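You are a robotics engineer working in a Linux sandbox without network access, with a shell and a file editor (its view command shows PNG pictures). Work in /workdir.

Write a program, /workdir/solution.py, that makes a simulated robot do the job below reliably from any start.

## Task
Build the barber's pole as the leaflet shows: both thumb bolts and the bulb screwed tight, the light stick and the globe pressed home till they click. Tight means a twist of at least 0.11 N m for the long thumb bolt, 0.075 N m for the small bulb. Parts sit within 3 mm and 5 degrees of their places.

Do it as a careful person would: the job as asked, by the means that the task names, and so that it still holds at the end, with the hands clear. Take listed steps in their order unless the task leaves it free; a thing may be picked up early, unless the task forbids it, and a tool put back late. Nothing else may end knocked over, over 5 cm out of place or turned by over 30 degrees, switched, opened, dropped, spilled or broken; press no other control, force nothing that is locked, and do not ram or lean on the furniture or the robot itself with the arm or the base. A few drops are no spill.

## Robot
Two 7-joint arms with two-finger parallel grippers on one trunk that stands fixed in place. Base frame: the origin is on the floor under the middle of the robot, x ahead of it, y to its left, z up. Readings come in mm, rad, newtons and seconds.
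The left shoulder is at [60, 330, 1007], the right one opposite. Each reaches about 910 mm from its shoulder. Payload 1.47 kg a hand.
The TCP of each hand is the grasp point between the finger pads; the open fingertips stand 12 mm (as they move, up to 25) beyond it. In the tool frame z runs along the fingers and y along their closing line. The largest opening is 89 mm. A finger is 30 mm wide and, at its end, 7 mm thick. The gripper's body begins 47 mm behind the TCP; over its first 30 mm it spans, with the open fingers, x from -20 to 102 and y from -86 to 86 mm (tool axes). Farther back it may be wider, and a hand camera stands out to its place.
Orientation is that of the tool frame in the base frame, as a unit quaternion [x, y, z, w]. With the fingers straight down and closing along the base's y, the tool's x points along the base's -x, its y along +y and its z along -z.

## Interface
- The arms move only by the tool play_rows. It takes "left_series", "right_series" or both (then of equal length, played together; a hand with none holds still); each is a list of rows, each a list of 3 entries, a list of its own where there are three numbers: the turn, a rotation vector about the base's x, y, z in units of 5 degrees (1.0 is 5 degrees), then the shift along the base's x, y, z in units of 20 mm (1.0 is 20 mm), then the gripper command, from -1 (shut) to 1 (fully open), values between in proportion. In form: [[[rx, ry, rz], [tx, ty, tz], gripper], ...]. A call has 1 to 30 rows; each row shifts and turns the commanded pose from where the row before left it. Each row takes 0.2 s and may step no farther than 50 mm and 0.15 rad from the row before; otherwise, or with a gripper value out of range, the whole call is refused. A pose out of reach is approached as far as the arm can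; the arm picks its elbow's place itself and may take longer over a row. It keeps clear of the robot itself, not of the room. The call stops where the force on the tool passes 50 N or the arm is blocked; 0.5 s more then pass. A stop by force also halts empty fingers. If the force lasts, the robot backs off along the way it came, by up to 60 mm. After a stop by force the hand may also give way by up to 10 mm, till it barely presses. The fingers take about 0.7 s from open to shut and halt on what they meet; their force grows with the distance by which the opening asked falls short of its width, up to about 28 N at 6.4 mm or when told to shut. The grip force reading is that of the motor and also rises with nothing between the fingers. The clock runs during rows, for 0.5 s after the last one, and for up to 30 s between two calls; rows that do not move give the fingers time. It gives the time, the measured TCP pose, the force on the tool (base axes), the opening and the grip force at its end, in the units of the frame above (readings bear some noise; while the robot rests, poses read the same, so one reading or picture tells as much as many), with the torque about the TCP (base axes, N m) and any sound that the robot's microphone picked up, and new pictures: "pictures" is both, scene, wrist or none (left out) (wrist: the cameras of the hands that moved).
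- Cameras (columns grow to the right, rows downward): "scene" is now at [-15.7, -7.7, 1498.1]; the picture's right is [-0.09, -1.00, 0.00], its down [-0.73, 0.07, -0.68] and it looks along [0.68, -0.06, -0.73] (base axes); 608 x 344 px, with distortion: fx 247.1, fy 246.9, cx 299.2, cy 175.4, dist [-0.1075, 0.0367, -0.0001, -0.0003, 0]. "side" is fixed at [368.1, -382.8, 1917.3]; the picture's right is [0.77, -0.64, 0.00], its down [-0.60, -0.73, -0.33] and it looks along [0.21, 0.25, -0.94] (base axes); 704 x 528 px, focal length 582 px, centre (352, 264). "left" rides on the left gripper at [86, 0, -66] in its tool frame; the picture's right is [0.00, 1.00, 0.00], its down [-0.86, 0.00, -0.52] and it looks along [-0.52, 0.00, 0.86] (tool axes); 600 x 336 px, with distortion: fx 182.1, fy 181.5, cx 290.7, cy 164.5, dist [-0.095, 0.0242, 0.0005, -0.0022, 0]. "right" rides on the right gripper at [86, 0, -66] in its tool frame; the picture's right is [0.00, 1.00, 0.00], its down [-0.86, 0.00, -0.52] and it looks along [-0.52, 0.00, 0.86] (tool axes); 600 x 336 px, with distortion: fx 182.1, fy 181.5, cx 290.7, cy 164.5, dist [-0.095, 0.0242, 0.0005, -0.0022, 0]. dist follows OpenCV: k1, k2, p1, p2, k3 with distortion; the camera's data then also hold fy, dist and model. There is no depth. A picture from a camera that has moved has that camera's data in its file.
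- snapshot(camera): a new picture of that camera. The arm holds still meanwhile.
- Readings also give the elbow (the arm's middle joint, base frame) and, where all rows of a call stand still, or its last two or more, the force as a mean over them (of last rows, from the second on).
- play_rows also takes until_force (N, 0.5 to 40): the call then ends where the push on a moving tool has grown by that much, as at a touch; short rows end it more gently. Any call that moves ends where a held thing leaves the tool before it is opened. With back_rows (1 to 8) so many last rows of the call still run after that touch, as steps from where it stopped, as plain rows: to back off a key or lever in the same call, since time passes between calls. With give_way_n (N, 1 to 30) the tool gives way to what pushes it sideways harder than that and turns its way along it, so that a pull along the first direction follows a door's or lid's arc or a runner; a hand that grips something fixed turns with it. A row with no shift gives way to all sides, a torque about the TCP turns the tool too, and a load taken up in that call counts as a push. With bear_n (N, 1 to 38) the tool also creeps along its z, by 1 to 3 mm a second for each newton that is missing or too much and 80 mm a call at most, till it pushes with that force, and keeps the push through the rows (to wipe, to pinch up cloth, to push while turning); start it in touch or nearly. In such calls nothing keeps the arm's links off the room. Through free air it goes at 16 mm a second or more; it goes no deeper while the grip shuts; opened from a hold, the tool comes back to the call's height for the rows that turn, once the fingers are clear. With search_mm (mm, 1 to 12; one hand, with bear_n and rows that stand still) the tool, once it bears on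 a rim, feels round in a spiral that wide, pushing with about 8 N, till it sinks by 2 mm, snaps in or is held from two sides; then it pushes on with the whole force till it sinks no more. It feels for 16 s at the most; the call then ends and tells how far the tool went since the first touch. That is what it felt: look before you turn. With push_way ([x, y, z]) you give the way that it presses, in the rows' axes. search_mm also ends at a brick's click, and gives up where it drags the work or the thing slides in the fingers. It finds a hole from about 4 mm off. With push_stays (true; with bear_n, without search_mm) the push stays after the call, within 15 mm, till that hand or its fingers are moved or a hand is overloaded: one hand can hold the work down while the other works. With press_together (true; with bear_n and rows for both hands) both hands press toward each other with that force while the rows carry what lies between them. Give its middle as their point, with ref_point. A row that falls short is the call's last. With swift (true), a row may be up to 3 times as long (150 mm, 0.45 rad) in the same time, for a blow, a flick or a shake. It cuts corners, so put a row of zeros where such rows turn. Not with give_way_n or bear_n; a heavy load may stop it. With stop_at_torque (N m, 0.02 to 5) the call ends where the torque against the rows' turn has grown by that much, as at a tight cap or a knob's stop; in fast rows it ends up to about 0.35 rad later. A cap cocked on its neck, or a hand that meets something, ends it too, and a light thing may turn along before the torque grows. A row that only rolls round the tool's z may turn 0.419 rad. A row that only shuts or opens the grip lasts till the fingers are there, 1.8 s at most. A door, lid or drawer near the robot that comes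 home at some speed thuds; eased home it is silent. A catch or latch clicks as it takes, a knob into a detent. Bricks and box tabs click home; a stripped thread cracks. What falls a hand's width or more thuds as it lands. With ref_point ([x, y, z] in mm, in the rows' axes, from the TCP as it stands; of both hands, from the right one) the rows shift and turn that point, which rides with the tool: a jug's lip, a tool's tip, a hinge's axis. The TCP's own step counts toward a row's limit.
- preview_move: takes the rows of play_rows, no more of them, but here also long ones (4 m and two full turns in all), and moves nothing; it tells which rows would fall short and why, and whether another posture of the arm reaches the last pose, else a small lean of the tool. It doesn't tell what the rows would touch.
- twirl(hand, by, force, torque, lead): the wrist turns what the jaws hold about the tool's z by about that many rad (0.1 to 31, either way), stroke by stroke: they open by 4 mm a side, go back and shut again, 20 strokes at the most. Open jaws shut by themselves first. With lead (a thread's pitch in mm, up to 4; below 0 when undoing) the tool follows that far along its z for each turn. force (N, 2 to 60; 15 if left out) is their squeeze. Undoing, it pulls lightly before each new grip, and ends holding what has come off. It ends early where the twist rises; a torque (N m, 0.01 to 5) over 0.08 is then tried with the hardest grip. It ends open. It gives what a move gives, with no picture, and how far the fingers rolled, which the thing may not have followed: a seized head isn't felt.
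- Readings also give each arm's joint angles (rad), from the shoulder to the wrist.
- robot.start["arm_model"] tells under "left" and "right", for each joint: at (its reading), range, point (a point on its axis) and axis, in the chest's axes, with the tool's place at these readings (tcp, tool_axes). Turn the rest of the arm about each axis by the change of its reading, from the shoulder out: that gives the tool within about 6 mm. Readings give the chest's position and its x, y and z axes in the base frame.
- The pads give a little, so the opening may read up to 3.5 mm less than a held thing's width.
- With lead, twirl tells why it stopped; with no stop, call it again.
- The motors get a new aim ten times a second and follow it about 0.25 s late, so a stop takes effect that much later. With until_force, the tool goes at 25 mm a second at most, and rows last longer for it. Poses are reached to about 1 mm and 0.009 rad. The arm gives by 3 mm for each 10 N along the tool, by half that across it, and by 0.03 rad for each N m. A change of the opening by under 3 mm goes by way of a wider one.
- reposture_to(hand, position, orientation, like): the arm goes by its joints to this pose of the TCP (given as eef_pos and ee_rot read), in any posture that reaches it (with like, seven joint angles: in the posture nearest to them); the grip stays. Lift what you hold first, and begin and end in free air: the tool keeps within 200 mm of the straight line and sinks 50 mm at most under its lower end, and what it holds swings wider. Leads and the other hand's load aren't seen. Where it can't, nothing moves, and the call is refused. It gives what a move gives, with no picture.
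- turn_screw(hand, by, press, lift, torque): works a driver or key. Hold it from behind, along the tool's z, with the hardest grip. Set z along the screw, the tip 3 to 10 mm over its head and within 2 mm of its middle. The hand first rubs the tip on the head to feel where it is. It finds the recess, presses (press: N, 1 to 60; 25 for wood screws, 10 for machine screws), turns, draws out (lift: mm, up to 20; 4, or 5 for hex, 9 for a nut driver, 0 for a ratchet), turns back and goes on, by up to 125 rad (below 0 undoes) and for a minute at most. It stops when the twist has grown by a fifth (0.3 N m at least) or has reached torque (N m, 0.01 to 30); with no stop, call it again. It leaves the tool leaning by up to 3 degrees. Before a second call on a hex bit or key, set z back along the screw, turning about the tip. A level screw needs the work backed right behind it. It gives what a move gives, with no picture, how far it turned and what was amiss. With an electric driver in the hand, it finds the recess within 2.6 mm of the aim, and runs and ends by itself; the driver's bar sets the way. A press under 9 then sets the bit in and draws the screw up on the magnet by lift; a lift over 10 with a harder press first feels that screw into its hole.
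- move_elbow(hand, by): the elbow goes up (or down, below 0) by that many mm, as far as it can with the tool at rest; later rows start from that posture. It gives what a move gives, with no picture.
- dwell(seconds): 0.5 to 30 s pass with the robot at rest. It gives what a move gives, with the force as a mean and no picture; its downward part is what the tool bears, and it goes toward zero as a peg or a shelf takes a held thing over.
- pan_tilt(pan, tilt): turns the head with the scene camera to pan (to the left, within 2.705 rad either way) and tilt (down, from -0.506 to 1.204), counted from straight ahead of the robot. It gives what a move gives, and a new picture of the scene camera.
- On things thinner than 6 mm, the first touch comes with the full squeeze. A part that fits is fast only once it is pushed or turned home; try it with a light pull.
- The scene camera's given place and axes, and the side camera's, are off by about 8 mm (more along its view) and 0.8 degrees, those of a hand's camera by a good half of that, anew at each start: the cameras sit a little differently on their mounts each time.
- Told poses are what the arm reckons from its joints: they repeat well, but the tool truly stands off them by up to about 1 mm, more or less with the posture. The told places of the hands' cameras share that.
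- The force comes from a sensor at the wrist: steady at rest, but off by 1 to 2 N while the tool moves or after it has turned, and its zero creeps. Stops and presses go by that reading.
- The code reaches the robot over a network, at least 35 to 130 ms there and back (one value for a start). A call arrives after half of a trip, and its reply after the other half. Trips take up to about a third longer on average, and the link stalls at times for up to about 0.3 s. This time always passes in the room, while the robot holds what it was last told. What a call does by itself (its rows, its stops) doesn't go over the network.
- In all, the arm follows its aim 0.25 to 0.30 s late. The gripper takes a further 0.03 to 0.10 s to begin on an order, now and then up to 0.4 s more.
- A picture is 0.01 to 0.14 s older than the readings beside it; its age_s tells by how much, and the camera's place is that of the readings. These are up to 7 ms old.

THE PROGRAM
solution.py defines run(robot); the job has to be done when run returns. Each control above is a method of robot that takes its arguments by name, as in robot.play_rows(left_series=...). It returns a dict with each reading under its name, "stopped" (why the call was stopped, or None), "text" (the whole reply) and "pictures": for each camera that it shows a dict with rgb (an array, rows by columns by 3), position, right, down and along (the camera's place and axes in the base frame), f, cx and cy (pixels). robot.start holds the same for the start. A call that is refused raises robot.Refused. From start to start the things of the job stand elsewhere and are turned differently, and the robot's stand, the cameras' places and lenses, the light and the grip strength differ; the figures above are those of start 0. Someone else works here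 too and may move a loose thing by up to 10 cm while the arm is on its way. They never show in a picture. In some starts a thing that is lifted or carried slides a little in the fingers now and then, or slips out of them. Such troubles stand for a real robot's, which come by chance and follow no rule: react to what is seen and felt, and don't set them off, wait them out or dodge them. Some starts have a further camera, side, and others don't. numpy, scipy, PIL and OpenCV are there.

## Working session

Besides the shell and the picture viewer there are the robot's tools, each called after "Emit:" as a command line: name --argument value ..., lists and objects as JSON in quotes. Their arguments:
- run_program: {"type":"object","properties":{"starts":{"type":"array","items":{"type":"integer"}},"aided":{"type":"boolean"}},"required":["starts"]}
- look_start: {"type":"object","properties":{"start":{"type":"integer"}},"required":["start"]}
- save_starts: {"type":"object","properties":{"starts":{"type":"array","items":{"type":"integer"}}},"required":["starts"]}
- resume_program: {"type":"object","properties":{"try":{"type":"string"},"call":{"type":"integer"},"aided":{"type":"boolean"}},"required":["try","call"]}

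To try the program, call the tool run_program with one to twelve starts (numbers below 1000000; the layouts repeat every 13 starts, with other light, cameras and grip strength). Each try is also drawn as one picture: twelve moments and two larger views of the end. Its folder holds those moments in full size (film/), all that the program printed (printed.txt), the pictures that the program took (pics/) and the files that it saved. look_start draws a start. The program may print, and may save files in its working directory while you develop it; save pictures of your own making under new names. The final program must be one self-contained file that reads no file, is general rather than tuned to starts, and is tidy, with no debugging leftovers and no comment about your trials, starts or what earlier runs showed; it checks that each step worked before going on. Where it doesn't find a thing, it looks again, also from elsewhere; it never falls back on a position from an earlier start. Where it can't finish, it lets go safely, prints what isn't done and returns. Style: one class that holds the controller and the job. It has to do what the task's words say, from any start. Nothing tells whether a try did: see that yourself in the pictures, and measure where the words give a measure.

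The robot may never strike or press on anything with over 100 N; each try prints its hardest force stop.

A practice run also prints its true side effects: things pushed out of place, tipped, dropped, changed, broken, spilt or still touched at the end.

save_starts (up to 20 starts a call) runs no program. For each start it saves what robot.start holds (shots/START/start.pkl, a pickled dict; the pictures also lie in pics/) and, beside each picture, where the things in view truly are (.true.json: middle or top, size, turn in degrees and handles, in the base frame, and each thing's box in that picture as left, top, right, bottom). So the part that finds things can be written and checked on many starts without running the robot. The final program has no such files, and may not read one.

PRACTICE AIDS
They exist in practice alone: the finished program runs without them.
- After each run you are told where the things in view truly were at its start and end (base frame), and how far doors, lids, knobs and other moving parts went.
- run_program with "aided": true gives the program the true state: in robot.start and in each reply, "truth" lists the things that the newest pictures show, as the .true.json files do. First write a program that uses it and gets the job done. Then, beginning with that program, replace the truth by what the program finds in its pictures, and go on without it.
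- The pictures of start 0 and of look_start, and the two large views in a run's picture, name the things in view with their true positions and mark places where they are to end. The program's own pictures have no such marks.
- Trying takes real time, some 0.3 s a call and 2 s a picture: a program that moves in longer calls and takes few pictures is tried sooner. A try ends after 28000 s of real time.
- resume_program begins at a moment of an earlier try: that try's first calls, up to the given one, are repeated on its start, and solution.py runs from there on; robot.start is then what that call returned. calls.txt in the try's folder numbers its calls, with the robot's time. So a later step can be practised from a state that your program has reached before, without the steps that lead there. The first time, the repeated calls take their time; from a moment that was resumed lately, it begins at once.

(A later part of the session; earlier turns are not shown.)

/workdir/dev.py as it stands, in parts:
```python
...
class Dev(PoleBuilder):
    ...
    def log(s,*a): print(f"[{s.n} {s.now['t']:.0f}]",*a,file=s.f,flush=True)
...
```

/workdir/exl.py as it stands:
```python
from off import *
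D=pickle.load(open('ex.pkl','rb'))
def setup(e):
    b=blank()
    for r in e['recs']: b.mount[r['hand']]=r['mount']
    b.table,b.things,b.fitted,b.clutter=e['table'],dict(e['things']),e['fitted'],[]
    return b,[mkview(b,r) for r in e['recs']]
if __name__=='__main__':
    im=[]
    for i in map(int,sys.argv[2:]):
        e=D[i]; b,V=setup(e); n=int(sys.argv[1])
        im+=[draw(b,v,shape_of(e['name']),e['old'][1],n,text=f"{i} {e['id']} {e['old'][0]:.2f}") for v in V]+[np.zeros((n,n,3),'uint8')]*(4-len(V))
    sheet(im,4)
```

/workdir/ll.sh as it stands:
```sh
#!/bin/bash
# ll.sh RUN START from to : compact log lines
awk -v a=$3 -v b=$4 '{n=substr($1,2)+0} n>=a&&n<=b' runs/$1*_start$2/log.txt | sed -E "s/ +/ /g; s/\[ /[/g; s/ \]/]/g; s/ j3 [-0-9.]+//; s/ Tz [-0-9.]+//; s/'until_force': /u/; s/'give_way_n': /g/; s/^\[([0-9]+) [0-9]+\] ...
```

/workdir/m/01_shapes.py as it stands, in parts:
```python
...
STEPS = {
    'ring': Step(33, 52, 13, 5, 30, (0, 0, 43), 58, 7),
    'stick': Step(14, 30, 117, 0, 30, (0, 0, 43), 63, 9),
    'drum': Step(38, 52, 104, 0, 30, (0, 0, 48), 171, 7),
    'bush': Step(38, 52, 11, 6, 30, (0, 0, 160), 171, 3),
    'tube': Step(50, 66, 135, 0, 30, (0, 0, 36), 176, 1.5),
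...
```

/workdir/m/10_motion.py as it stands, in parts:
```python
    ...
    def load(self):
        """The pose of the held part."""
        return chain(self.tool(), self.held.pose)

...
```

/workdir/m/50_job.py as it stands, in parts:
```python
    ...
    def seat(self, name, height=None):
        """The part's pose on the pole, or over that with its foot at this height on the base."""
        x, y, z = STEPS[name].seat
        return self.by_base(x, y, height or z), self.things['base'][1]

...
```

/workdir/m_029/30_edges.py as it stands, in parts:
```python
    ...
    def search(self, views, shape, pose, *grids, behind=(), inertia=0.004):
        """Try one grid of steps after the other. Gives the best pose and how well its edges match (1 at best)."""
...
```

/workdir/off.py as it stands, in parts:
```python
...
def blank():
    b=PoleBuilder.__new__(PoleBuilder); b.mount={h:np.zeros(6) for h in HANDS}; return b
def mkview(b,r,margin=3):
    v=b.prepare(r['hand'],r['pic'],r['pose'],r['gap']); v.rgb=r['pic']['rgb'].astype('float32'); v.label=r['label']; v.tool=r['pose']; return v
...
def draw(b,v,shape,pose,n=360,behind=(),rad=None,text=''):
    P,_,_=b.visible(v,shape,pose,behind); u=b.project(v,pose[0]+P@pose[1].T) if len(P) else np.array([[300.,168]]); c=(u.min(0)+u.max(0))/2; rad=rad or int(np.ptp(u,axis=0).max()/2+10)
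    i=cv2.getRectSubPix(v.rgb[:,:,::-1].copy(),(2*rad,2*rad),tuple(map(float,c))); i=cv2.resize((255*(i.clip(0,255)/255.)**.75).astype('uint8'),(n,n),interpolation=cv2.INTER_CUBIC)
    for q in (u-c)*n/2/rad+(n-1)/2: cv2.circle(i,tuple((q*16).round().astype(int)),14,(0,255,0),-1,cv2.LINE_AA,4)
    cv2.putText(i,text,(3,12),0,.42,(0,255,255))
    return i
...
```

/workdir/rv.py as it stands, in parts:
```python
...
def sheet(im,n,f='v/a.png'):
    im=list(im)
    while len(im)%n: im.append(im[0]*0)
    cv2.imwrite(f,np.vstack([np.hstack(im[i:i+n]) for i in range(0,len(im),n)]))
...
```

```bash
cd /workdir && cat sl.py nv.py; python sl.py 2>&1 | tail -30; bash ll.sh 030 113 300 304; bash ll.sh 030 113 589 600
```

```text
import glob,re,numpy as np
# slides: jumps of the truth offset of a held part between two calls in the carry
for f in sorted(glob.glob('runs/0[12]*/log.txt')):
    prev=None
    for l in open(f):
        m=re.search(r'PLAN (\w+)( \d)? (\w+) lean (\d+)',l)
        if m: cur=m[1]+' '+m[4]; prev=None; carry=True
        if 'mouth' in l: carry=False
        m=re.search(r'(hold|foot).*T\[([^\]]*)\] y\S+ t(\d+)',l)
        if m and carry:
            T=np.array(m[2].split(),float)
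            if prev is not None and np.linalg.norm(T-prev)>3.5 and m[1]=='foot': print(f[5:16],l.split(']')[0],cur,(T-prev).round(1),'tilt',m[3])
            prev=T
from off import *
# nv.py RUN regex [size]
im=[]; n=int(sys.argv[3]) if len(sys.argv)>3 else 300
for d,rec in load(sys.argv[1]):
    for r in rec:
        for tag,name,score,pose,shape,behind in r['notes']:
            t=f"{d.split('start')[1]}:{r['label']} {tag} {score:.2f}"
            if re.search(sys.argv[2],t):
                b=blank(); b.mount[r['hand']]=r['mount']; im.append(draw(b,mkview(b,r),shape,pose,n,behind,text=t))
sheet(im[:(1800//n)*(1500//n)],1800//n)
025_start46 [324 612 pillar 30 [-2.  -0.3 -4.1] tilt 0
025_start47 [319 594 pillar 30 [-1.7  0.1 -3.7] tilt 0
025_start47 [387 704 bolt 30 [-1.1  0.  -4.6] tilt 0
025_start47 [416 753 bolt 30 [-0.8  0.  -4.2] tilt 0
025_start48 [412 740 bolt 30 [-1.2 -0.3 -3.9] tilt 0
025_start49 [509 860 bolt 35 [-2.5  0.  -5. ] tilt 0
025_start49 [1751 2912 plate 22 [-0.2  0.  -4.3] tilt 1
025_start56 [340 618 bolt 15 [ -1.8   0.4 -13.3] tilt 0
026_start50 [581 1028 plate 60 [ 2.7  3.2 -6.8] tilt 16
026_start50 [583 1032 plate 60 [-1.9 -3.7  6.3] tilt 0
026_start51 [598 1066 plate 60 [ 2.2 -4.6 -7.3] tilt 19
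026_start51 [600 1072 plate 60 [-2.7  3.6  6.6] tilt 0
026_start52 [388 648 bolt 30 [-1.3 -0.5 -5.2] tilt 0
026_start58 [323 580 pillar 30 [-1.2  0.  -3.3] tilt 0
026_start58 [389 686 bolt 30 [-1.4 -0.1 -5.6] tilt 0
026_start58 [585 1075 plate 60 [-3.8 -1.  -2.5] tilt 15
026_start58 [587 1078 plate 60 [4.7 1.3 2.6] tilt 0
026_start69 [257 429 collar 60 [ 1.8 -0.3 -8.1] tilt 12
026_start69 [259 433 collar 60 [-1.6  0.4  5.5] tilt 1
027_start52 [444 755 bolt 30 [-1.2 -0.8 -5.4] tilt 1
027_start52 [472 806 bolt 30 [-1.   0.3 -5. ] tilt 0
027_start54 [388 648 bolt 30 [-1.9 -0.8 -3.6] tilt 0
027_start57 [434 729 bolt 30 [-1.6 -1.6 -3.8] tilt 1
027_start57 [462 782 bolt 30 [-1.3 -1.6 -4.7] tilt 1
027_start59 [364 629 bolt 30 [-1.9 -0.1 -4.3] tilt 0
027_start59 [392 678 bolt 30 [-2.4 -0.3 -4.7] tilt 0
027_start69 [515 935 bulb 30 [-0.6  0.  -3.8] tilt 0
027_start82 [163 303 stick 15 [-12.3  -0.3 -22.9] tilt 2
029_start10 [175 316 drum 30 [-1.3  1.9 -3.6] tilt 2
029_start10 [486 780 bolt 30 [ -0.8  -1.1 -19.5] tilt 1
300 hold tube 0.00 [540 247.9 740] tilt [0 0.1] yaw -0.1 T[-0 0.1 -0] t0
301 l [638.2 51.5 1085.5] F [-0.2 -0.2 -0.5] gap 49.1 26.0 foot [-58.1 39.3 205.5] T[-7 5.1 -14.3] t1 
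302 l [642.9 43.2 1088.6] F [0 0 -0.4] gap 49.1 26.6 foot [-53.3 31.2 208.6] T[-6.8 5.2 -14.4] t1 
303 l {u10} [643.9 42.3 1077.4] F [-0.2 0.3 -0.5] gap 49.1 26.1 foot [-52.3 30.1 197.4] T[-7.8 5.4 -14.2] t1 
304 hold tube 0.08 [647.5 39.4 937.2] tilt [0 -0] yaw -20.5 T[-8.5 6.6 -14.2] t1
304 pole base 0.55 [699.9 10.4 739.8] tilt [0 0] yaw -0.2 T[0.1 -0.4 0.2] t0
304 mouth base 0.00 [699.6 10.4 739.8] tilt [0 0] yaw -0.3 T[0.4 -0.4 0.2] t0
589 hold pillar 2 0.00 [736.1 -226.4 749] tilt [-0.1 0.1] yaw 3.9 T[0.9 0.4 -0] t0
590 r [698.8 -91.3 963] F [0.8 -0.4 -0.4] gap 13.5 27.7 foot [-0.2 -97.5 82.5] T[-0.4 1.3 -23.3] t0 
591 r {u10} [698.7 -90.4 960.3] F [0 0.2 -0.4] gap 13.5 28.0 foot [-0.1 -96.8 79.8] T[-0.4 1.6 -22.6] t0 
592 hold pillar 2 0.23 [698.5 -83.5 802.6] tilt [-0 -0.3] yaw 49.8 T[-0.5 -2.5 -5.6] t0
592 pole base 0.54 [698.8 8.6 739.8] tilt [0 0] yaw -0.2 T[1.2 1.4 0.2] t0
592 mouth base 0.00 [699.2 9.2 739.8] tilt [0 0] yaw -0.2 T[0.8 0.8 0.2] t0
593 r {u5} [699.2 -42.8 975.1] F [0 0.2 -0.5] gap 13.5 27.9 foot [-0.1 -45.9 77.5] T[0.2 -2 -5.3] t0 
594 r {u3} [699.4 -41.3 970] F [0.1 -0.2 -0.1] gap 13.5 28.2 foot [0.1 -44.4 72.4] T[-0 -2.5 -5.2] t0 
595 r {u3} [699.4 -42.5 965.1] F [-0.3 0.2 -0.6] gap 13.5 27.6 foot [0.1 -45.6 67.5] T[-0 -2.3 -5.3] t0 
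596 r {u3} [699.5 -42.2 961.1] F [0.1 0.1 0.4] gap 13.5 28.2 foot [0.4 -45 63.5] T[-0.4 -2.8 -5.3] t0 STOP
597 r [699.4 -42.2 963.3] F [0.2 -0.1 -0.5] gap 13.5 27.7 foot [0.1 -45.3 65.7] T[-0 -2.6 -5.5] t1 
598 r [699.3 -41.2 963.6] F [-0.1 -0.2 -0.5] gap 13.5 27.8 foot [-0 -44.2 66] T[0 -2.6 -5.8] t1 
599 r {u3} [699.6 -41.1 961.4] F [0.2 -0.1 0.1] gap 13.5 27.2 foot [0.7 -44.2 63.8] T[-0.7 -2.6 -5.6] t1 STOP
600 r [699.4 -41.2 963.6] F [0 -0.1 -0.2] gap 13.5 27.5 foot [0.1 -44.3 66] T[-1 -2.6 -5.8] t1 
```

```bash
cd /workdir && cat rv.py | head -30; python sl.py | awk '{gsub(/\[/,"");gsub(/\]/,""); if ($(NF-2)<-7 || $(NF-3)^2+$(NF-4)^2>16) print}' | grep -v plate; python nv.py 030_start113 '113:(304|300|509|589|592|650|566) .* hold' 450
```

```text
import pickle,cv2,numpy as np,sys,glob,re
def load(pat):
    for d in sorted(glob.glob(f'runs/{pat}*')):
        try: yield d,pickle.load(open(d+'/rec.pkl','rb'))
        except FileNotFoundError: pass
def sheet(im,n,f='v/a.png'):
    im=list(im)
    while len(im)%n: im.append(im[0]*0)
    cv2.imwrite(f,np.vstack([np.hstack(im[i:i+n]) for i in range(0,len(im),n)]))
if __name__=='__main__':
    im=[]; sc=float(sys.argv[3]) if len(sys.argv)>3 else 1
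    for d,rec in load(sys.argv[1]):
        for k,r in enumerate(rec):
            if re.search(sys.argv[2],r['label']+' '+r['hand']):
                i=cv2.resize(r['pic']['rgb'][:,:,::-1],(int(600*sc),int(336*sc)),interpolation=cv2.INTER_AREA); cv2.putText(i,f"{d[-7:]} {k} {r['label']}",(5,15),0,.5,(0,255,255)); im.append(i)
    sheet(im,int(3/sc))
020_start5/ 564 720 bolt 30  0.3  0.4 -7.7 tilt 1
020_start5/ 594 761 bolt 30  -0.3   0.3 -21.1 tilt 1
023_start35 172 277 drum 30  -0.4  -0.2 -12.2 tilt 0
025_start56 340 618 bolt 15  -1.8   0.4 -13.3 tilt 0
026_start69 257 429 collar 60  1.8 -0.3 -8.1 tilt 12
027_start82 163 303 stick 15 -12.3  -0.3 -22.9 tilt 2
029_start10 486 780 bolt 30  -0.8  -1.1 -19.5 tilt 1
```

View /workdir/v/a.png

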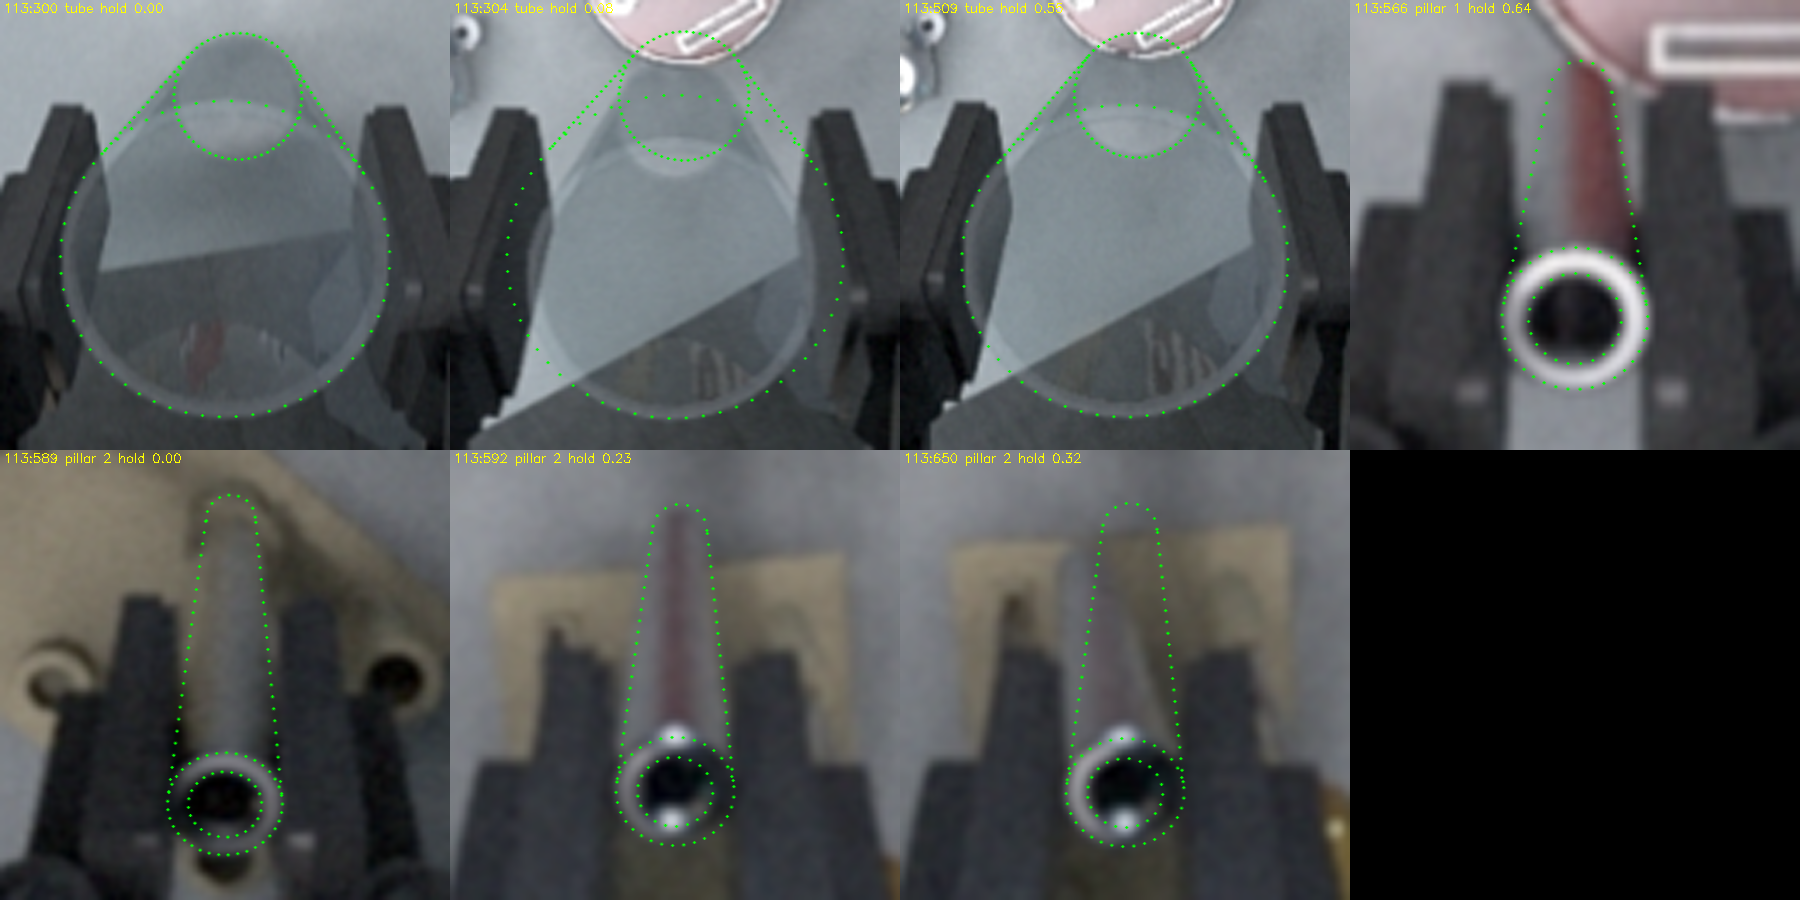

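```bash
cd /workdir && cat > ft.py <<'E'
import glob,re,collections,numpy as np
from off import STEPS
A=collections.defaultdict(list); B=collections.defaultdict(list)
for f in sorted(glob.glob('runs/02[5-9]*/log.txt')+glob.glob('runs/03*/log.txt')):
    st=0
    for l in open(f):
        m=re.search(r'PLAN (\w+(?: \d)?) \w+ lean',l)
        if m: cur=m[1]; st=0; last=None
        if 'mouth' in l: st=1
        m=re.search(r'foot \[([^\]]*)\]',l)
        if m and st:
            z=float(m[1].split()[2]); last=z
            if st==1 and 'STOP' in l: A[cur.split()[0]].append(round(z-STEPS[cur].mouth,1)); st=2
        if ' seat ' in l and st and last: B[cur.split()[0]].append(round(last-STEPS[cur].seat[2]-STEPS[cur].fall,1)); st=0
for k in A: print(k,len(A[k]),sorted(A[k])[-7:],'| end',sorted(B[k])[:5],np.median(B[k]))
E
python ft.py; grep -h 'examine globe' runs/028*/log.txt runs/030*/log.txt | grep -o 'C\[.*' | awk '{print $3,$5}' | sort | uniq -c | tr '\n' ';'; bash ll.sh 030 112 718 745 | tail -22
```

```text
ring 40 [-12.7, -2.5, -2.5, -1.7, -1.6, -1.5, -1.4] | end [-1.3, -1.3, -1.1, -0.9, -0.7] 0.2
stick 40 [-6.0, -5.5, -5.3, -4.9, -4.6, -3.7, 12.9] | end [-7.9, -7.6, -3.9, -1.9, -0.8] 0.3
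drum 36 [-122.2, -122.1, -122.0, -121.3, -121.1, -119.4, -106.0] | end [-2.0, -1.2, -1.0, -0.9, -0.8] 0.1
bush 35 [-10.1, -9.8, -9.7, -8.8, -7.7, -3.5, -1.9] | end [-2.0, -1.3, -0.8, -0.5, -0.5] 0.1
tube 39 [-138.8, -138.6, -138.1, -133.0, 13.8, 13.9, 14.0] | end [-1.7, -1.3, -1.1, -0.9, -0.6] 0.3
pillar 76 [4.4, 5.0, 5.2, 5.5, 11.2, 12.3, 14.1] | end [-6.6, -5.3, -4.6, -4.6, -3.4] -0.2
crown 32 [-5.0, -5.0, -4.8, -4.8, -4.3, -4.0, -3.7] | end [-2.3, -1.4, -1.1, -1.0, -0.9] 0.2
bulb 31 [-8.0, -7.9, -7.8, -7.0, -7.0, -5.4, -3.5] | end [-5.5, -4.3, -4.1, -3.0, -2.9] -1.4
globe 34 [-7.3, -7.2, -4.6, -2.0, -1.8, -0.4, -0.3] | end [-7.3, -4.4, -1.8, -1.1, -1.0] 0.0
plate 40 [19.8, 20.2, 20.9, 21.1, 21.2, 21.5, 21.5] | end [-1.2, -1.1, -0.7, -0.6, -0.2] 0.2
bolt 3 [-2.5, -2.5, -1.9] | end [-1.6, -1.4, -1.0, -0.8, -0.8] 0.05
      2 766.0] t82;      3 767.0] t81;      1 769.0] t122;      2 770.0] t123;      4 772.0] t144;      3 772.0] t161;727 sight globe 0.62 [656.5 -150.2 797.1] tilt [-8.6 -31.7] yaw 73.9 C[652.0, -167.0, 772.0] t144
728 r [645.2 -175.3 774.3] F [0 0 0] gap 55.7 25.9 
729 hold globe 0.00 [657.4 -150 797.6] tilt [-8.6 -31.7] yaw 73.9 C[653.0, -167.0, 771.0] t144
730 r [644.8 -175 833.7] F [-0.2 0.1 -0.2] gap 55.7 25.8 foot [-43.3 -58.5 117.2] C[653.0, -167.0, 831.0] t144 
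731 r [644.9 -176 1103.8] F [0 0.1 -0.2] gap 55.7 25.5 foot [-43.2 -59.5 387.3] C[653.0, -167.0, 1101.0] t144 
732 REFUSED reposture_to it found no way there; nothing moved
732  r repo [644.9 -176 1103.8] F [0 0.1 -0.2] gap 55.7 25.5 foot [-43.2 -59.5 387.3] C[653.0, -167.0, 1101.0] t144 
733 r [615.9 -96.6 1103.6] F [0 0 -0.5] gap 55.7 25.5 foot [-65.3 -7.3 395] C[628.0, -96.0, 1105.0] t163 
734 r [587.7 -19.2 1103.2] F [-0.2 -0.9 -0.3] gap 55.7 25.5 foot [-88 47.1 374.3] C[598.0, -22.0, 1097.0] t120 
735 r [581.4 -6.6 1103.3] F [-0.4 -0.8 -0.2] gap 55.7 25.8 foot [-92.5 59.7 368.8] C[590.0, -9.0, 1095.0] t112 
736 r {u10} [579 -2.9 1082.9] F [0 -0.1 -0.4] gap 55.7 25.5 foot [-94.6 63.3 346.3] C[587.0, -5.0, 1075.0] t109 
737 r [578 -3.9 1085.4] F [0 -0.3 -0.6] gap 55.7 25.7 foot [-95.6 62.4 348.8] C[586.0, -6.0, 1077.0] t109 
737 RESULT globe RuntimeError('the globe could not be fitted') 2
738 r [577.9 -4 1086.6] F [-0.2 -0.2 -0.3] gap 55.7 25.6 foot [-95.7 62.3 350.1] C[586.0, -6.0, 1078.0] t109 
739 r [576.3 -4.5 1090.5] F [0 -0.3 -0.3] gap 55.7 26.2 foot [-97.3 61.8 354] C[585.0, -7.0, 1082.0] t109 
740 REFUSED reposture_to it found no way there; nothing moved
740  r repo [576.3 -4.5 1090.5] F [0 -0.3 -0.3] gap 55.7 26.2 foot [-97.3 61.8 354] C[585.0, -7.0, 1082.0] t109 
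741 r [599.2 -62.8 1094.4] F [1.1 2.4 -0.5] gap 55.3 25.3 foot [-114.2 2.6 376.4] C[605.0, -69.0, 1102.0] t117 
742 r [622.2 -118.4 1098.7] F [0.9 2.8 -0.2] gap 55.3 25.0 foot [-94.6 -32.1 391.1] C[624.0, -112.0, 1109.0] t139 
743 r [633.3 -141.6 1101.7] F [0.9 1.7 -0.6] gap 55.3 24.9 foot [-72.6 -40.8 396.8] C[638.0, -133.0, 1108.0] t161 
744 r {u10} [634.5 -141.8 1099.4] F [0.1 0.2 0] gap 55.3 25.3 foot [-71.4 -41.1 394.5] C[639.0, -133.0, 1105.0] t161 
745 r [634.4 -141.9 1119.3] F [0 0.1 -0.3] gap 55.3 24.9 foot [-71.6 -41.2 414.4] C[640.0, -133.0, 1126.0] t161 
```

```bash
cd /workdir && bash ll.sh 030 115 690 833 | grep -v '^[0-9]* [lr] \(repo\|\[\)' | grep -v ' \. [lr] repo' | awk 'NR<22||NR%6==0|| /hold|seat|exam|walls/' | cut -c1-140
```

```text
690 examine bolt 2 0.08 [580.6 486.9 741] tilt [0 0] yaw 8.1 C[594.0, 110.0, 747.0] t87
690 mid [580.6 486.9 827.5] az 0 tilt 0.0
690 PLAN bolt 2 right lean 60 take 50 put 20 0.7s None cant -0 w20
692  l repo [509.9 329.8 1087] F [0.2 0.3 0] gap 88.8 0.0 
693  r repo [539.6 45.9 1039.1] F [-0.1 -0.5 0.4] gap 88.8 0.1 
695 r {u10} [541.1 45.4 826.1] F [0.2 0.2 0.2] gap 33.6 0.0 
696 sight bolt 2 0.52 [648.6 172.6 743.7] tilt [-36.7 -43.9] yaw -124.3 C[594.0, 110.0, 747.0] t87
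697 r {u4} [539.4 42 799.1] F [0.1 0.1 0] gap 33.6 0.1 
698 r {u4} [539.6 42.4 770.8] F [-0.3 0.1 0] gap 33.6 0.0 
699 sight bolt 2 0.42 [646.7 171.1 743.8] tilt [-36.8 -43.9] yaw -124.3 C[594.0, 110.0, 747.0] t87
701 hold bolt 2 0.00 [647.1 170.3 743.9] tilt [-36.8 -43.9] yaw -124.3 C[594.0, 109.0, 747.0] t87
704 REFUSED reposture_to it found no way there; nothing moved
704  r repo [539.4 41.9 1207] F [0 0.4 -1.1] gap 19.6 28.3 foot [-50.7 160.5 438.5] C[594.0, 109.0, 1183.0] t87 
708 r {u10} [630.2 -60.7 1128.3] F [0 -0.2 -0.5] gap 19.6 27.7 foot [-50.1 -62.7 219.1] T[1.2 -1.6 -5.1] t1 
709 hold bolt 2 0.36 [648.4 -52.8 954] tilt [-0.1 -0.1] yaw 20.0 T[1.6 -1.2 -0] t1
709 pole base 0.36 [697.6 8.5 741] tilt [0 0] yaw 0.3 T[2.4 1.5 -1] t0
709 mouth base 0.00 [698.1 7.9 741] tilt [0 0] yaw 0.3 T[1.9 2.1 -1] t0
710 r {u5} [680.7 -45.2 1130.9] F [0 0.2 -0.9] gap 19.6 27.3 foot [0.7 -45.6 215.6] T[2 -1.4 0.4] t1 
711 r {u3} [680.5 -43.9 1124.3] F [0 0.5 -0.7] gap 19.6 27.7 foot [0.4 -44 209.1] T[1.3 -2 -0] t1 
712 r {u3} [680.7 -44.4 1119.3] F [0 -0.2 -0.8] gap 19.6 27.5 foot [0.6 -44.5 204.1] T[1.1 -1.5 -0] t1 
713 r {u3} [679.9 -44.1 1114] F [0.1 -0.4 -0.5] gap 19.6 27.8 foot [-0.2 -44.2 198.8] T[1.9 -1.8 0.3] t1 
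720 r {u3} [679.1 -45.3 1107.7] F [0.1 0.3 0.5] gap 19.6 28.2 foot [-1.5 -45.4 192.4] T[1.2 -1.5 0.6] t1 STOP
738 r {u3} [681 -42.1 1107.6] F [-0.1 0.1 0.7] gap 19.6 28.0 foot [1.8 -42.8 192.4] T[-0.1 -2.2 0.6] t1 STOP
756 r {u3} [680.5 -46.3 1107.7] F [-0.2 0.2 0.4] gap 19.6 27.9 foot [0.5 -46.8 192.4] T[-0.8 -2.2 0.6] t2 STOP
765 walls bolt 2 0.10 [698 -38 933.3] tilt [0.1 0.3] yaw 20.1 T[-1 -2 -0.3] t2
768 hold bolt 2 0.47 [649.2 -55.3 957.7] tilt [0.1 -0.2] yaw 19.9 T[-1.2 -1.7 0.3] t2
772 r {u3} [678.5 -43.5 1114.4] F [-0.1 0.4 -0.7] gap 19.6 28.5 foot [-0 -44.1 199.2] T[-1.6 -1.9 -0.2] t2 
788 r {u3} [678.1 -43.3 1107.7] F [0.1 0.1 0.6] gap 19.6 27.8 foot [-0.2 -43.7 192.5] T[-3.4 -2.3 -0.5] t2 STOP
806 r {u3} [676.2 -42.7 1107.6] F [0 0.2 0.4] gap 19.6 27.9 foot [-1.7 -42.7 192.5] T[-3.9 -3.3 -0.5] t3 STOP
817 pole base 0.43 [696.9 10 741] tilt [0 0] yaw -0.3 T[3.1 -0 -1] t0
817 seat bolt 2 dz 0.1 0.22 [696.6 -33.5 784.1] tilt [0 -0] yaw -0.2 T[-10.6 -4.5 -5.1] t0
833 examine bolt 2 0.50 [686.2 -38.1 777] tilt [0 0] yaw 9.2 T[-0.2 0.1 2] t0
```

```bash
cd /workdir && grep -c REFUSED runs/029*/log.txt runs/030*/log.txt | sed 's/.*start//; s/.log.txt//' | tr '\n' ' '; bash ll.sh 030 112 774 783 | cut -c1-130; bash ll.sh 030 110 1422 1433 | cut -c1-130;  bash ll.sh 030 115 1118 1131 | cut -c1-130; python nv.py 030 '(112:7[78]\d|110:14[23]\d|115:11[12]\d) plate' 400
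```

```text
100:0 101:0 102:0 103:0 104:0 105:0 106:0 107:0 108:0 109:4 110:1 111:2 112:2 113:0 114:1 115:3 774 examine plate 0.50 [606.6 -234 740] tilt [0 0] yaw -3.6 T[-10.6 152 0] t0
774 mid [606.6 -234 757] az 0 tilt 0.0
774 PLAN plate right lean 60 take -4 put 0 0.1s None cant 0 w50
775 r [553.3 -245.6 1067.5] F [-0.3 -0.8 -0.2] gap 88.3 0.0 
776  r repo [601.9 -233.2 1067.6] F [-0.1 0.1 0] gap 88.3 0.1 
777 r [601.7 -233.5 1067.2] F [0 0 0] gap 65.5 0.1 
778 r {u10} [601.5 -233.5 831.5] F [-0.1 0 0] gap 65.5 0.0 
779 sight plate 0.55 [602.3 -228.6 740] tilt [0 0] yaw -3.6 T[-6.3 146.6 0] t0
780 r {u4} [597.4 -227.7 805.9] F [0.1 0.1 0.1] gap 65.5 0.1 
781 r {u4} [597.7 -229.2 776.6] F [0.2 -0.2 -0.1] gap 65.5 0.1 
782 sight plate 0.33 [600.8 -225.7 740] tilt [0 0] yaw -3.6 T[-4.8 143.7 0] t0
783 r [597.3 -229.6 1067.9] F [-0.2 0.1 -0.3] gap 65.5 0.1 
1422 examine plate 0.47 [580.2 -313.1 741] tilt [0 0] yaw -0.8 T[17.8 220.1 -1] t0
1422 mid [580.2 -313.1 758] az 0 tilt 0.0
1422 PLAN plate right lean 65 take -1 put 0 0.0s None cant 0 w50
1423 r [531.5 -315 1067.3] F [0.9 0.8 -0.2] gap 88.5 0.1 
1424  r repo [575.4 -313.1 1068.3] F [-0.3 0.1 0.1] gap 88.5 0.1 
1425 r [575.3 -313.1 1068.4] F [-0.4 -0.2 -0.1] gap 65.5 0.1 
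1426 r {u10} [575 -312.7 830.3] F [0.3 -0.1 0.2] gap 65.5 0.1 
1427 sight plate 0.55 [582.9 -312.2 741] tilt [0 0] yaw -0.8 T[15.1 219.2 -1] t0
1428 r {u4} [577.9 -312.3 806.4] F [0 -0.4 -0.2] gap 65.5 0.2 
1429 r {u4} [578.2 -312.2 776.3] F [0 0 0.3] gap 65.5 0.0 
1430 sight plate 0.44 [580.1 -313 741] tilt [0 0] yaw -0.8 T[17.9 220 -1] t0
1431 r [577.9 -312.2 776.4] F [-0.7 2.4 0.2] gap 57.1 28.3 
1432 r [577.8 -312.5 776.4] F [0 0.1 0.1] gap 66.1 0.0 
1433 r [578.5 -313 1067.8] F [-0.1 0.2 -0.1] gap 66.1 0.1 
1118 examine plate 0.45 [572.2 -189.5 741] tilt [0 0] yaw -20.4 C[574.0, 23.0, 742.0] t90
1118 mid [572.2 -189.5 758] az 0 tilt 0.0
1118 PLAN plate left lean 60 take -20 put 0 0.0s None cant 0 w50
1119 r [521.7 -206.5 1090] F [-0.7 0.1 0] gap 88.8 0.1 
1120  r repo [509.3 -330.2 1086.9] F [-0.7 -0.2 0.1] gap 88.8 0.0 
1121  l repo [568.1 -187.8 1089.5] F [0 0.2 0.1] gap 52.4 0.1 
1122 l [568.1 -187.7 1089.5] F [0 0 0.1] gap 65.5 0.1 
1123 l {u10} [568.5 -187.5 833.7] F [0.2 0.1 -0.2] gap 65.5 0.1 
1124 sight plate 0.67 [576.4 -191.9 741] tilt [0 0] yaw -20.4 C[574.0, 23.0, 742.0] t90
1125 l {u4} [570.9 -190.4 806.2] F [0.2 0.2 0.4] gap 65.5 0.1 
1126 l {u4} [572.3 -190.7 777.6] F [-0.2 0.3 0.2] gap 65.5 0.1 
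1127 sight plate 0.51 [575 -195.3 741] tilt [0 0] yaw -20.4 C[574.0, 23.0, 742.0] t90
1128 l [572 -190 777.8] F [0.2 0.2 0.1] gap 57.1 27.7 
1129 l [572 -190.1 777.8] F [0.3 0.2 -0.2] gap 66.0 0.0 
1130 l [572 -190.4 1089.5] F [0.3 -0.2 0] gap 66.0 0.1 
1131  l repo [510.2 329.9 1087.2] F [0.3 0.1 0.3] gap 66.0 0.1 
```

View /workdir/v/a.png

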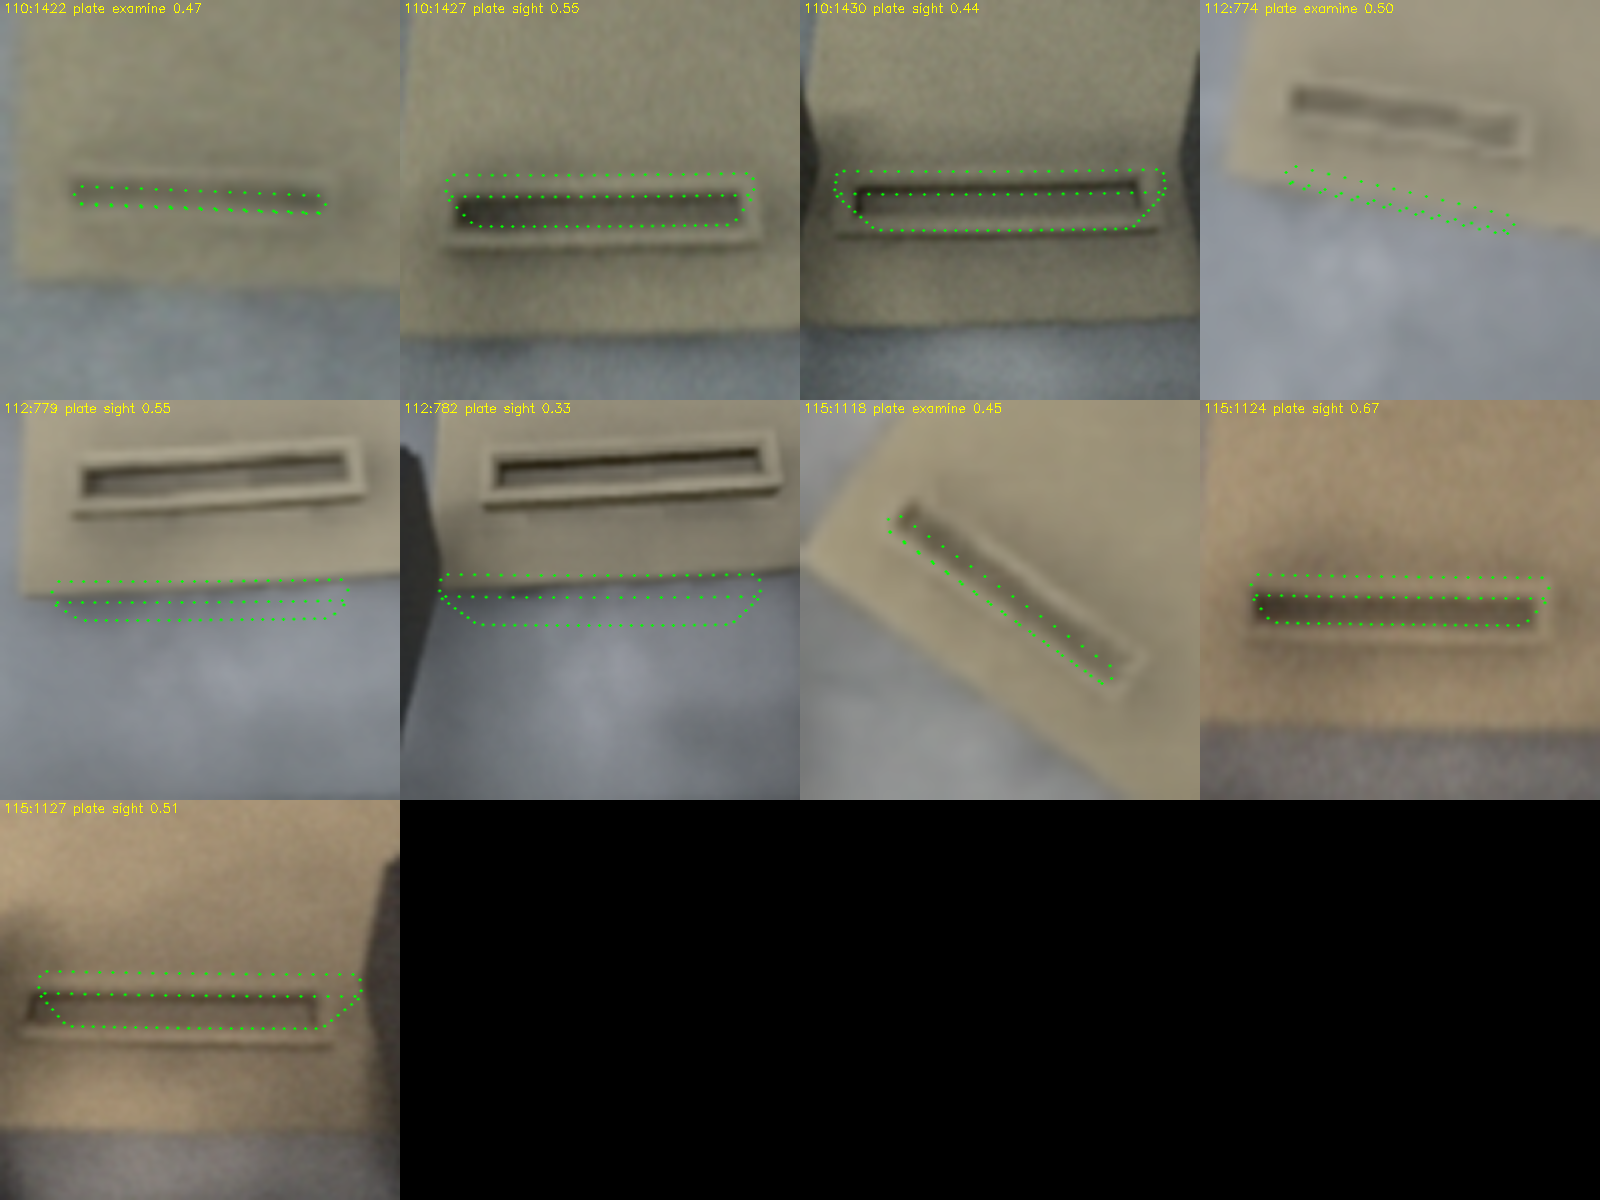

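```bash
cd /workdir && cat mkex.py t23.py t24.py; python mkex.py 028 029 030 | tail -3; python - <<'E'
from off import *
im=[]
for run,call in(('030_start111',1402),('030_start109',1123),('030_start110',1422)):
    rec=pickle.load(open(f'runs/{run}/rec.pkl','rb')); k=[i for i,r in enumerate(rec) if r['label'].startswith(f'{call} ')][0]; n=rec[k]['exam'][2]; pose=rec[k]['notes'][-1][3]
    for r in rec[k-n+1:k+1]:
        b=blank(); b.mount[r['hand']]=r['mount']; im.append(draw(b,mkview(b,r),[('rod',0,0,16,17,.1,0)],pose,260,rad=32,text=r['label']))
sheet(im,4)
E
```

```text
from off import *
D=[];S=[]
for pat in sys.argv[1:]:
  for d,rec in load(pat):
    k=('label','hand','pose','gap','pic','mount')
    first=None
    for i,r in enumerate(rec):
        if 'exam' in r:
            name,pose,n,table,th,fitted=r['exam']
            T=[t for q in rec[i-n+1:i+1] for t in q['truth'] if t['name']==NAMES[name.split()[0]]]
            T=min(T,key=lambda t:norm(np.array(t['centre'])-pose[0]-pose[1][:,2]*height_of(name)/2)) if T else None
            D.append(dict(id=d.split('start')[1]+':'+r['label'],recs=[{a:q[a] for a in k} for q in rec[i-n+1:i+1]],name=name,pose=pose,table=table,things=th,fitted=fitted,T=T,old=[x for x in r['notes'] if x[0]=='examine'][0][2:4]))
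pickle.dump(D,open('ex.pkl','wb'))
for i,e in enumerate(D):
    T=e['T']; m=lambda p:p[0]+p[1][:,2]*height_of(e['name'])/2
    print(i,e['id'],len(e['recs']),f"{e['old'][0]:.2f}",T and f"guess {norm(m(e['pose'])-T['centre']):.0f} fit {norm(m(e['old'][1])-T['centre']):.0f} t{T['tilt']} z{T['centre'][2]:.0f}",f"tilt {np.degrees(np.arccos(e['old'][1][1][2,2].clip(-1,1))):.0f}",end=' | ' if i%2==0 else '\n')
print(D[0]['T'])
from exl import *
k=int(sys.argv[1]); R={}
for i,e in enumerate(D):
    if i%2!=k: continue
    T=e['T']; m=lambda p:p[0]+p[1][:,2]*height_of(e['name'])/2
    if not T or (len(sys.argv)>2 and str(i) not in sys.argv[2:]): continue
    g=norm(m(e['pose'])-T['centre'])
    if g>45 and e['old'][0]<0.12: continue
    if 38<i<49 or i in(18,19,33,34,5,79): continue
    b,V=setup(e); t=time.time(); p,s=b.settle(V,e['name'],e['pose']); R[i]=p,s
    print(i,e['name'],f"g{g:.0f} t{T['tilt']} old {e['old'][0]:.2f} {norm(m(e['old'][1])-T['centre']):.0f} new {s:.2f} {norm(m(p)-T['centre']):.0f} tilt {np.degrees(np.arccos(p[1][2,2].clip(-1,1))):.0f} tint {b.tint(V,e['name'],p):.2f} {time.time()-t:.0f}s",flush=True)
pickle.dump(R,open(f't23_{k}.pkl','wb'))
from exl import *
R={**pickle.load(open('t23_0.pkl','rb')),**pickle.load(open('t23_1.pkl','rb'))}
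im=[]; n=int(sys.argv[1])
for i in map(int,sys.argv[2:]):
    e=D[i]; b,V=setup(e)
    im+=[draw(b,v,shape_of(e['name']),R[i][0],n,text=f"{i} {e['id']} {R[i][1]:.2f}") for v in V]+[np.zeros((n,n,3),'uint8')]*(4-len(V))
sheet(im,4 if n>250 else 8)
274 115:1118 plate 4 0.45 guess 216 fit 213 t90 z742 tilt 0 | 275 115:1147 plate 4 0.43 guess 219 fit 224 t90 z742 tilt 0
276 115:1173 plate 4 0.44 guess 219 fit 212 t90 z742 tilt 0 | 277 115:1201 plate 4 0.47 guess 214 fit 211 t90 z742 tilt 0
278 115:1228 plate 4 0.46 guess 212 fit 212 t90 z742 tilt 0 | {'name': 'drive ring', 'centre': [589.0, -61.0, 750.0], 'size': [39.0, 39.0, 20.0], 'yaw': 127.0, 'tilt': 0, 'foot_top_z': [740.0, 760.0]}
```

View /workdir/v/a.png

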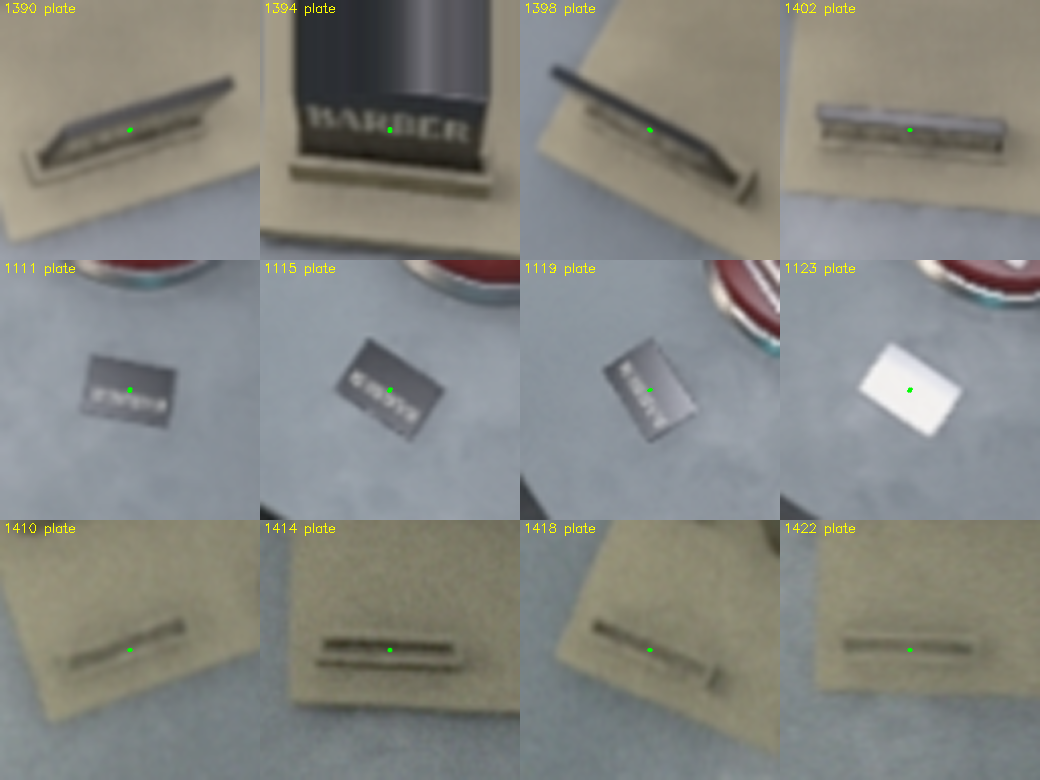

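```bash
cd /workdir && python - <<'E'
import glob,re
from off import STEPS
for f in sorted(glob.glob('runs/02[5-9]*/log.txt')+glob.glob('runs/03*/log.txt')):
    st=0
    for l in open(f):
        m=re.search(r'PLAN (\w+(?: \d)?) \w+ lean',l)
        if m: cur=m[1]; st=0; last=None
        if 'mouth' in l: st=1
        m=re.search(r'foot \[([^\]]*)\](.*)',l)
        if m and st:
            z=float(m[1].split()[2]); last=z; ll=l.split(']')[0]+re.sub(' +',' ',m[2])
            if st==1 and 'STOP' in l:
                st=2
                if z>STEPS[cur].mouth+1 and cur!='plate': print('early',f[5:17],cur,round(z-STEPS[cur].mouth,1),ll)
        if ' seat ' in l and st and last:
            d=round(last-STEPS[cur].seat[2]-STEPS[cur].fall,1); st=0
            if d<-2.5: print('deep',f[5:17],cur,d,ll,'|',re.sub(' +',' ',l[l.find('dz'):].strip())[:14],l[l.find('T['):].strip())
E
```

```text
deep 025_start44/ pillar 1 -3.0 [309 576 T[0.4 1.3 2.9] y11 t1 STOP | dz -0.2 0.58 [ T[1.5 0.4 0.2] y11 t0
early 025_start44/ pillar 2 1.5 [337 623 T[ 0.2 1.6 -0.6] y-18 t0 STOP
early 025_start45/ pillar 2 2.1 [387 722 T[-1. 0.8 0.1] y-20 t0 STOP
deep 025_start46/ bulb -4.1 [508 971 T[0.6 0.4 4.3] y183 t0 STOP | dz -2.1 0.53 [ T[ 1.2 -0.5  2.2] y183 t0
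deep 025_start47/ pillar 1 -4.6 [300 563 T[ 2.2 -0.5 3.8] y1 t1 STOP | dz -2.2 0.55 [ T[1.5 0.6 1.4] y1 t0
early 025_start47/ pillar 2 2.2 [328 610 T[ 1.6 -0.1 -0. ] y-30 t0 STOP
deep 025_start48/ pillar 1 -4.6 [305 562 T[-1. -0.5 4.6] y1 t1  | dz -1.4 0.55 [ T[0.2 0.  1.4] y1 t0
early 025_start49/ pillar 2 2.3 [376 674 T[-0.1 -0.2 1.6] y-41 t1 STOP
deep 025_start49/ globe -7.3 [1333 2396 T[-0.7 0.4 8.2] y-48 t0 STOP | dz -0.1 0.58 [ T[-0.6  0.3  1.1] y-48 t0
deep 025_start56/ stick -3.9 [126 255 T[2.7 0. 4.3] y75 t1 STOP | dz 1.0 0.66 [  T[-1.1  0.3 -0.6] y75 t0
deep 026_start52/ pillar 1 -2.9 [303 517 T[ 1.3 -0.3 2.9] y9 t1 STOP | dz -0.2 0.57 [ T[ 1.4 -0.4  0.3] y9 t0
early 026_start52/ pillar 2 4.4 [331 563 T[ 1.6 -0.5 -1.4] y-20 t0 STOP
deep 026_start58/ pillar 1 -2.8 [304 551 T[0.2 0.7 3.6] y11 t0 STOP | dz -0.5 0.61 [ T[0.4 1.4 1.3] y11 t0
early 026_start58/ pillar 2 3.2 [332 598 T[ 0. 0.6 -0.4] y-21 t0 STOP
deep 026_start69/ stick -7.9 [151 256 T[ 4.5 -0.3 8.4] y75 t3  | dz 1.0 0.67 [  T[-0.4  1.2 -0.6] y75 t0
deep 026_start69/ bulb -5.5 [596 1030 T[-7.2 3.7 20. ] y180 t10  | dz -3.9 -0.00  
deep 027_start52/ pillar 1 -3.1 [374 635 T[ 1.8 -1.2 3.1] y10 t1 STOP | dz -0.4 0.57 [ T[ 1.2 -0.9  0.4] y10 t0
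early 027_start53/ pillar 2 11.2 [324 589 T[-1.5 1.7 1.9] y50 t0 STOP
early 027_start53/ pillar 2 14.1 [381 649 T[-1.7 -1.1 -1. ] y49 t0 STOP
early 027_start53/ pillar 2 12.3 [438 709 T[-3.2 -3.3 -1.2] y49 t1 STOP
early 027_start54/ pillar 1 3.5 [294 504 T[-0.2 0.3 0.9] y0 t0 STOP
deep 027_start57/ pillar 1 -2.8 [291 511 T[1.1 1.4 3.1] y11 t1 STOP | dz -1.7 0.59 [ T[2.7 2.5 2. ] y11 t0
early 027_start59/ pillar 1 2.6 [289 502 T[0.1 0.6 0.2] y11 t1 STOP
deep 027_start59/ bulb -2.9 [494 880 T[0.4 2. 2.7] y183 t0 STOP | dz -2.4 0.52 [ T[1.4 2.6 2.3] y183 t0
deep 027_start69/ stick -7.6 [184 331 T[ 5.4 -0.4 7.9] y75 t3  | dz 1.1 0.66 [  T[ 0.   1.4 -0.8] y75 t0
early 027_start82/ stick 12.9 [169 312 T[ -8.5 1. -13.9] y-72 t2 STOP
early 028_start66/ pillar 1 2.8 [734 1248 T[-1.1 0.8 -0.9] y176 t0 STOP
early 028_start66/ pillar 1 2.9 [817 1336 T[-2.1 -0.2 0. ] y175 t0 STOP
early 028_start66/ pillar 1 3.4 [903 1427 T[-2.8 0.2 0.5] y173 t1 STOP
early 029_start102 pillar 1 1.7 [299 530 T[0.8 2.1 0.7] y-21 t0 STOP
early 029_start103 pillar 1 3.3 [290 530 T[-0.2 -0.2 -0.1] y-19 t1 STOP
early 029_start104 pillar 1 2.8 [332 549 T[-0.6 0.8 0.2] y11 t0 STOP
early 029_start106 pillar 1 3.1 [287 525 T[ 1.3 -0.2 0.3] y1 t0 STOP
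early 029_start107 pillar 2 5.0 [350 635 T[-1.6 -0.3 -0.9] y48 t0 STOP
deep 030_start110 bulb -4.3 [782 1329 T[-0.6 -0.7 3.7] y52 t2  | dz -1.8 0.51 [ T[2.  0.1 1.2] y52 t0
deep 030_start111 bulb -3.0 [1044 1749 T[0.5 1.5 2.6] y53 t0 STOP | dz -2.1 0.48 [ T[2.7 1.5 1.7] y53 t0
early 030_start113 tube 14.0 [307 527 T[ -7.5 7.1 -13.8] y-42 t1 STOP
early 030_start113 tube 13.9 [364 585 T[ -8.2 6. -13.7] y-42 t1 STOP
early 030_start113 tube 13.8 [421 644 T[ -8.8 6.5 -13.6] y-42 t1 STOP
early 030_start113 pillar 2 5.5 [596 933 T[-0.4 -2.8 -5.3] y45 t0 STOP
early 030_start113 pillar 2 5.2 [655 993 T[-5. -7.1 -5. ] y45 t5 STOP
deep 030_start113 pillar 2 -3.4 [664 1003 T[ -6.1 -10.2 -4.4] y46 t8 STOP | dz 2.3 0.29 [6 T[ -4.4  -4.4 -10.1] y46 t8
deep 030_start113 pillar 2 -5.3 [808 1237 T[ 0.2 -10.2 -2.5] y44 t8  | dz 7.9 0.16 [6 T[  1.7  -7.5 -16.8] y44 t11
deep 030_start113 pillar 2 -6.6 [953 1464 T[-11.4 -1.4 0.8] y-35 t11  | dz 3.6 0.03 [6 T[ 2.4 92.2 -3.4] y5 t0
early 030_start114 pillar 1 3.1 [323 576 T[-0.1 -0.3 -0.2] y-25 t0 STOP
deep 030_start115 globe -4.4 [1079 1837 T[ 1.7 -1.4 3.4] y-84 t0 STOP | dz -0.8 0.63 [ T[ 0.3 -0.6 -0.1] y-86 t0
```

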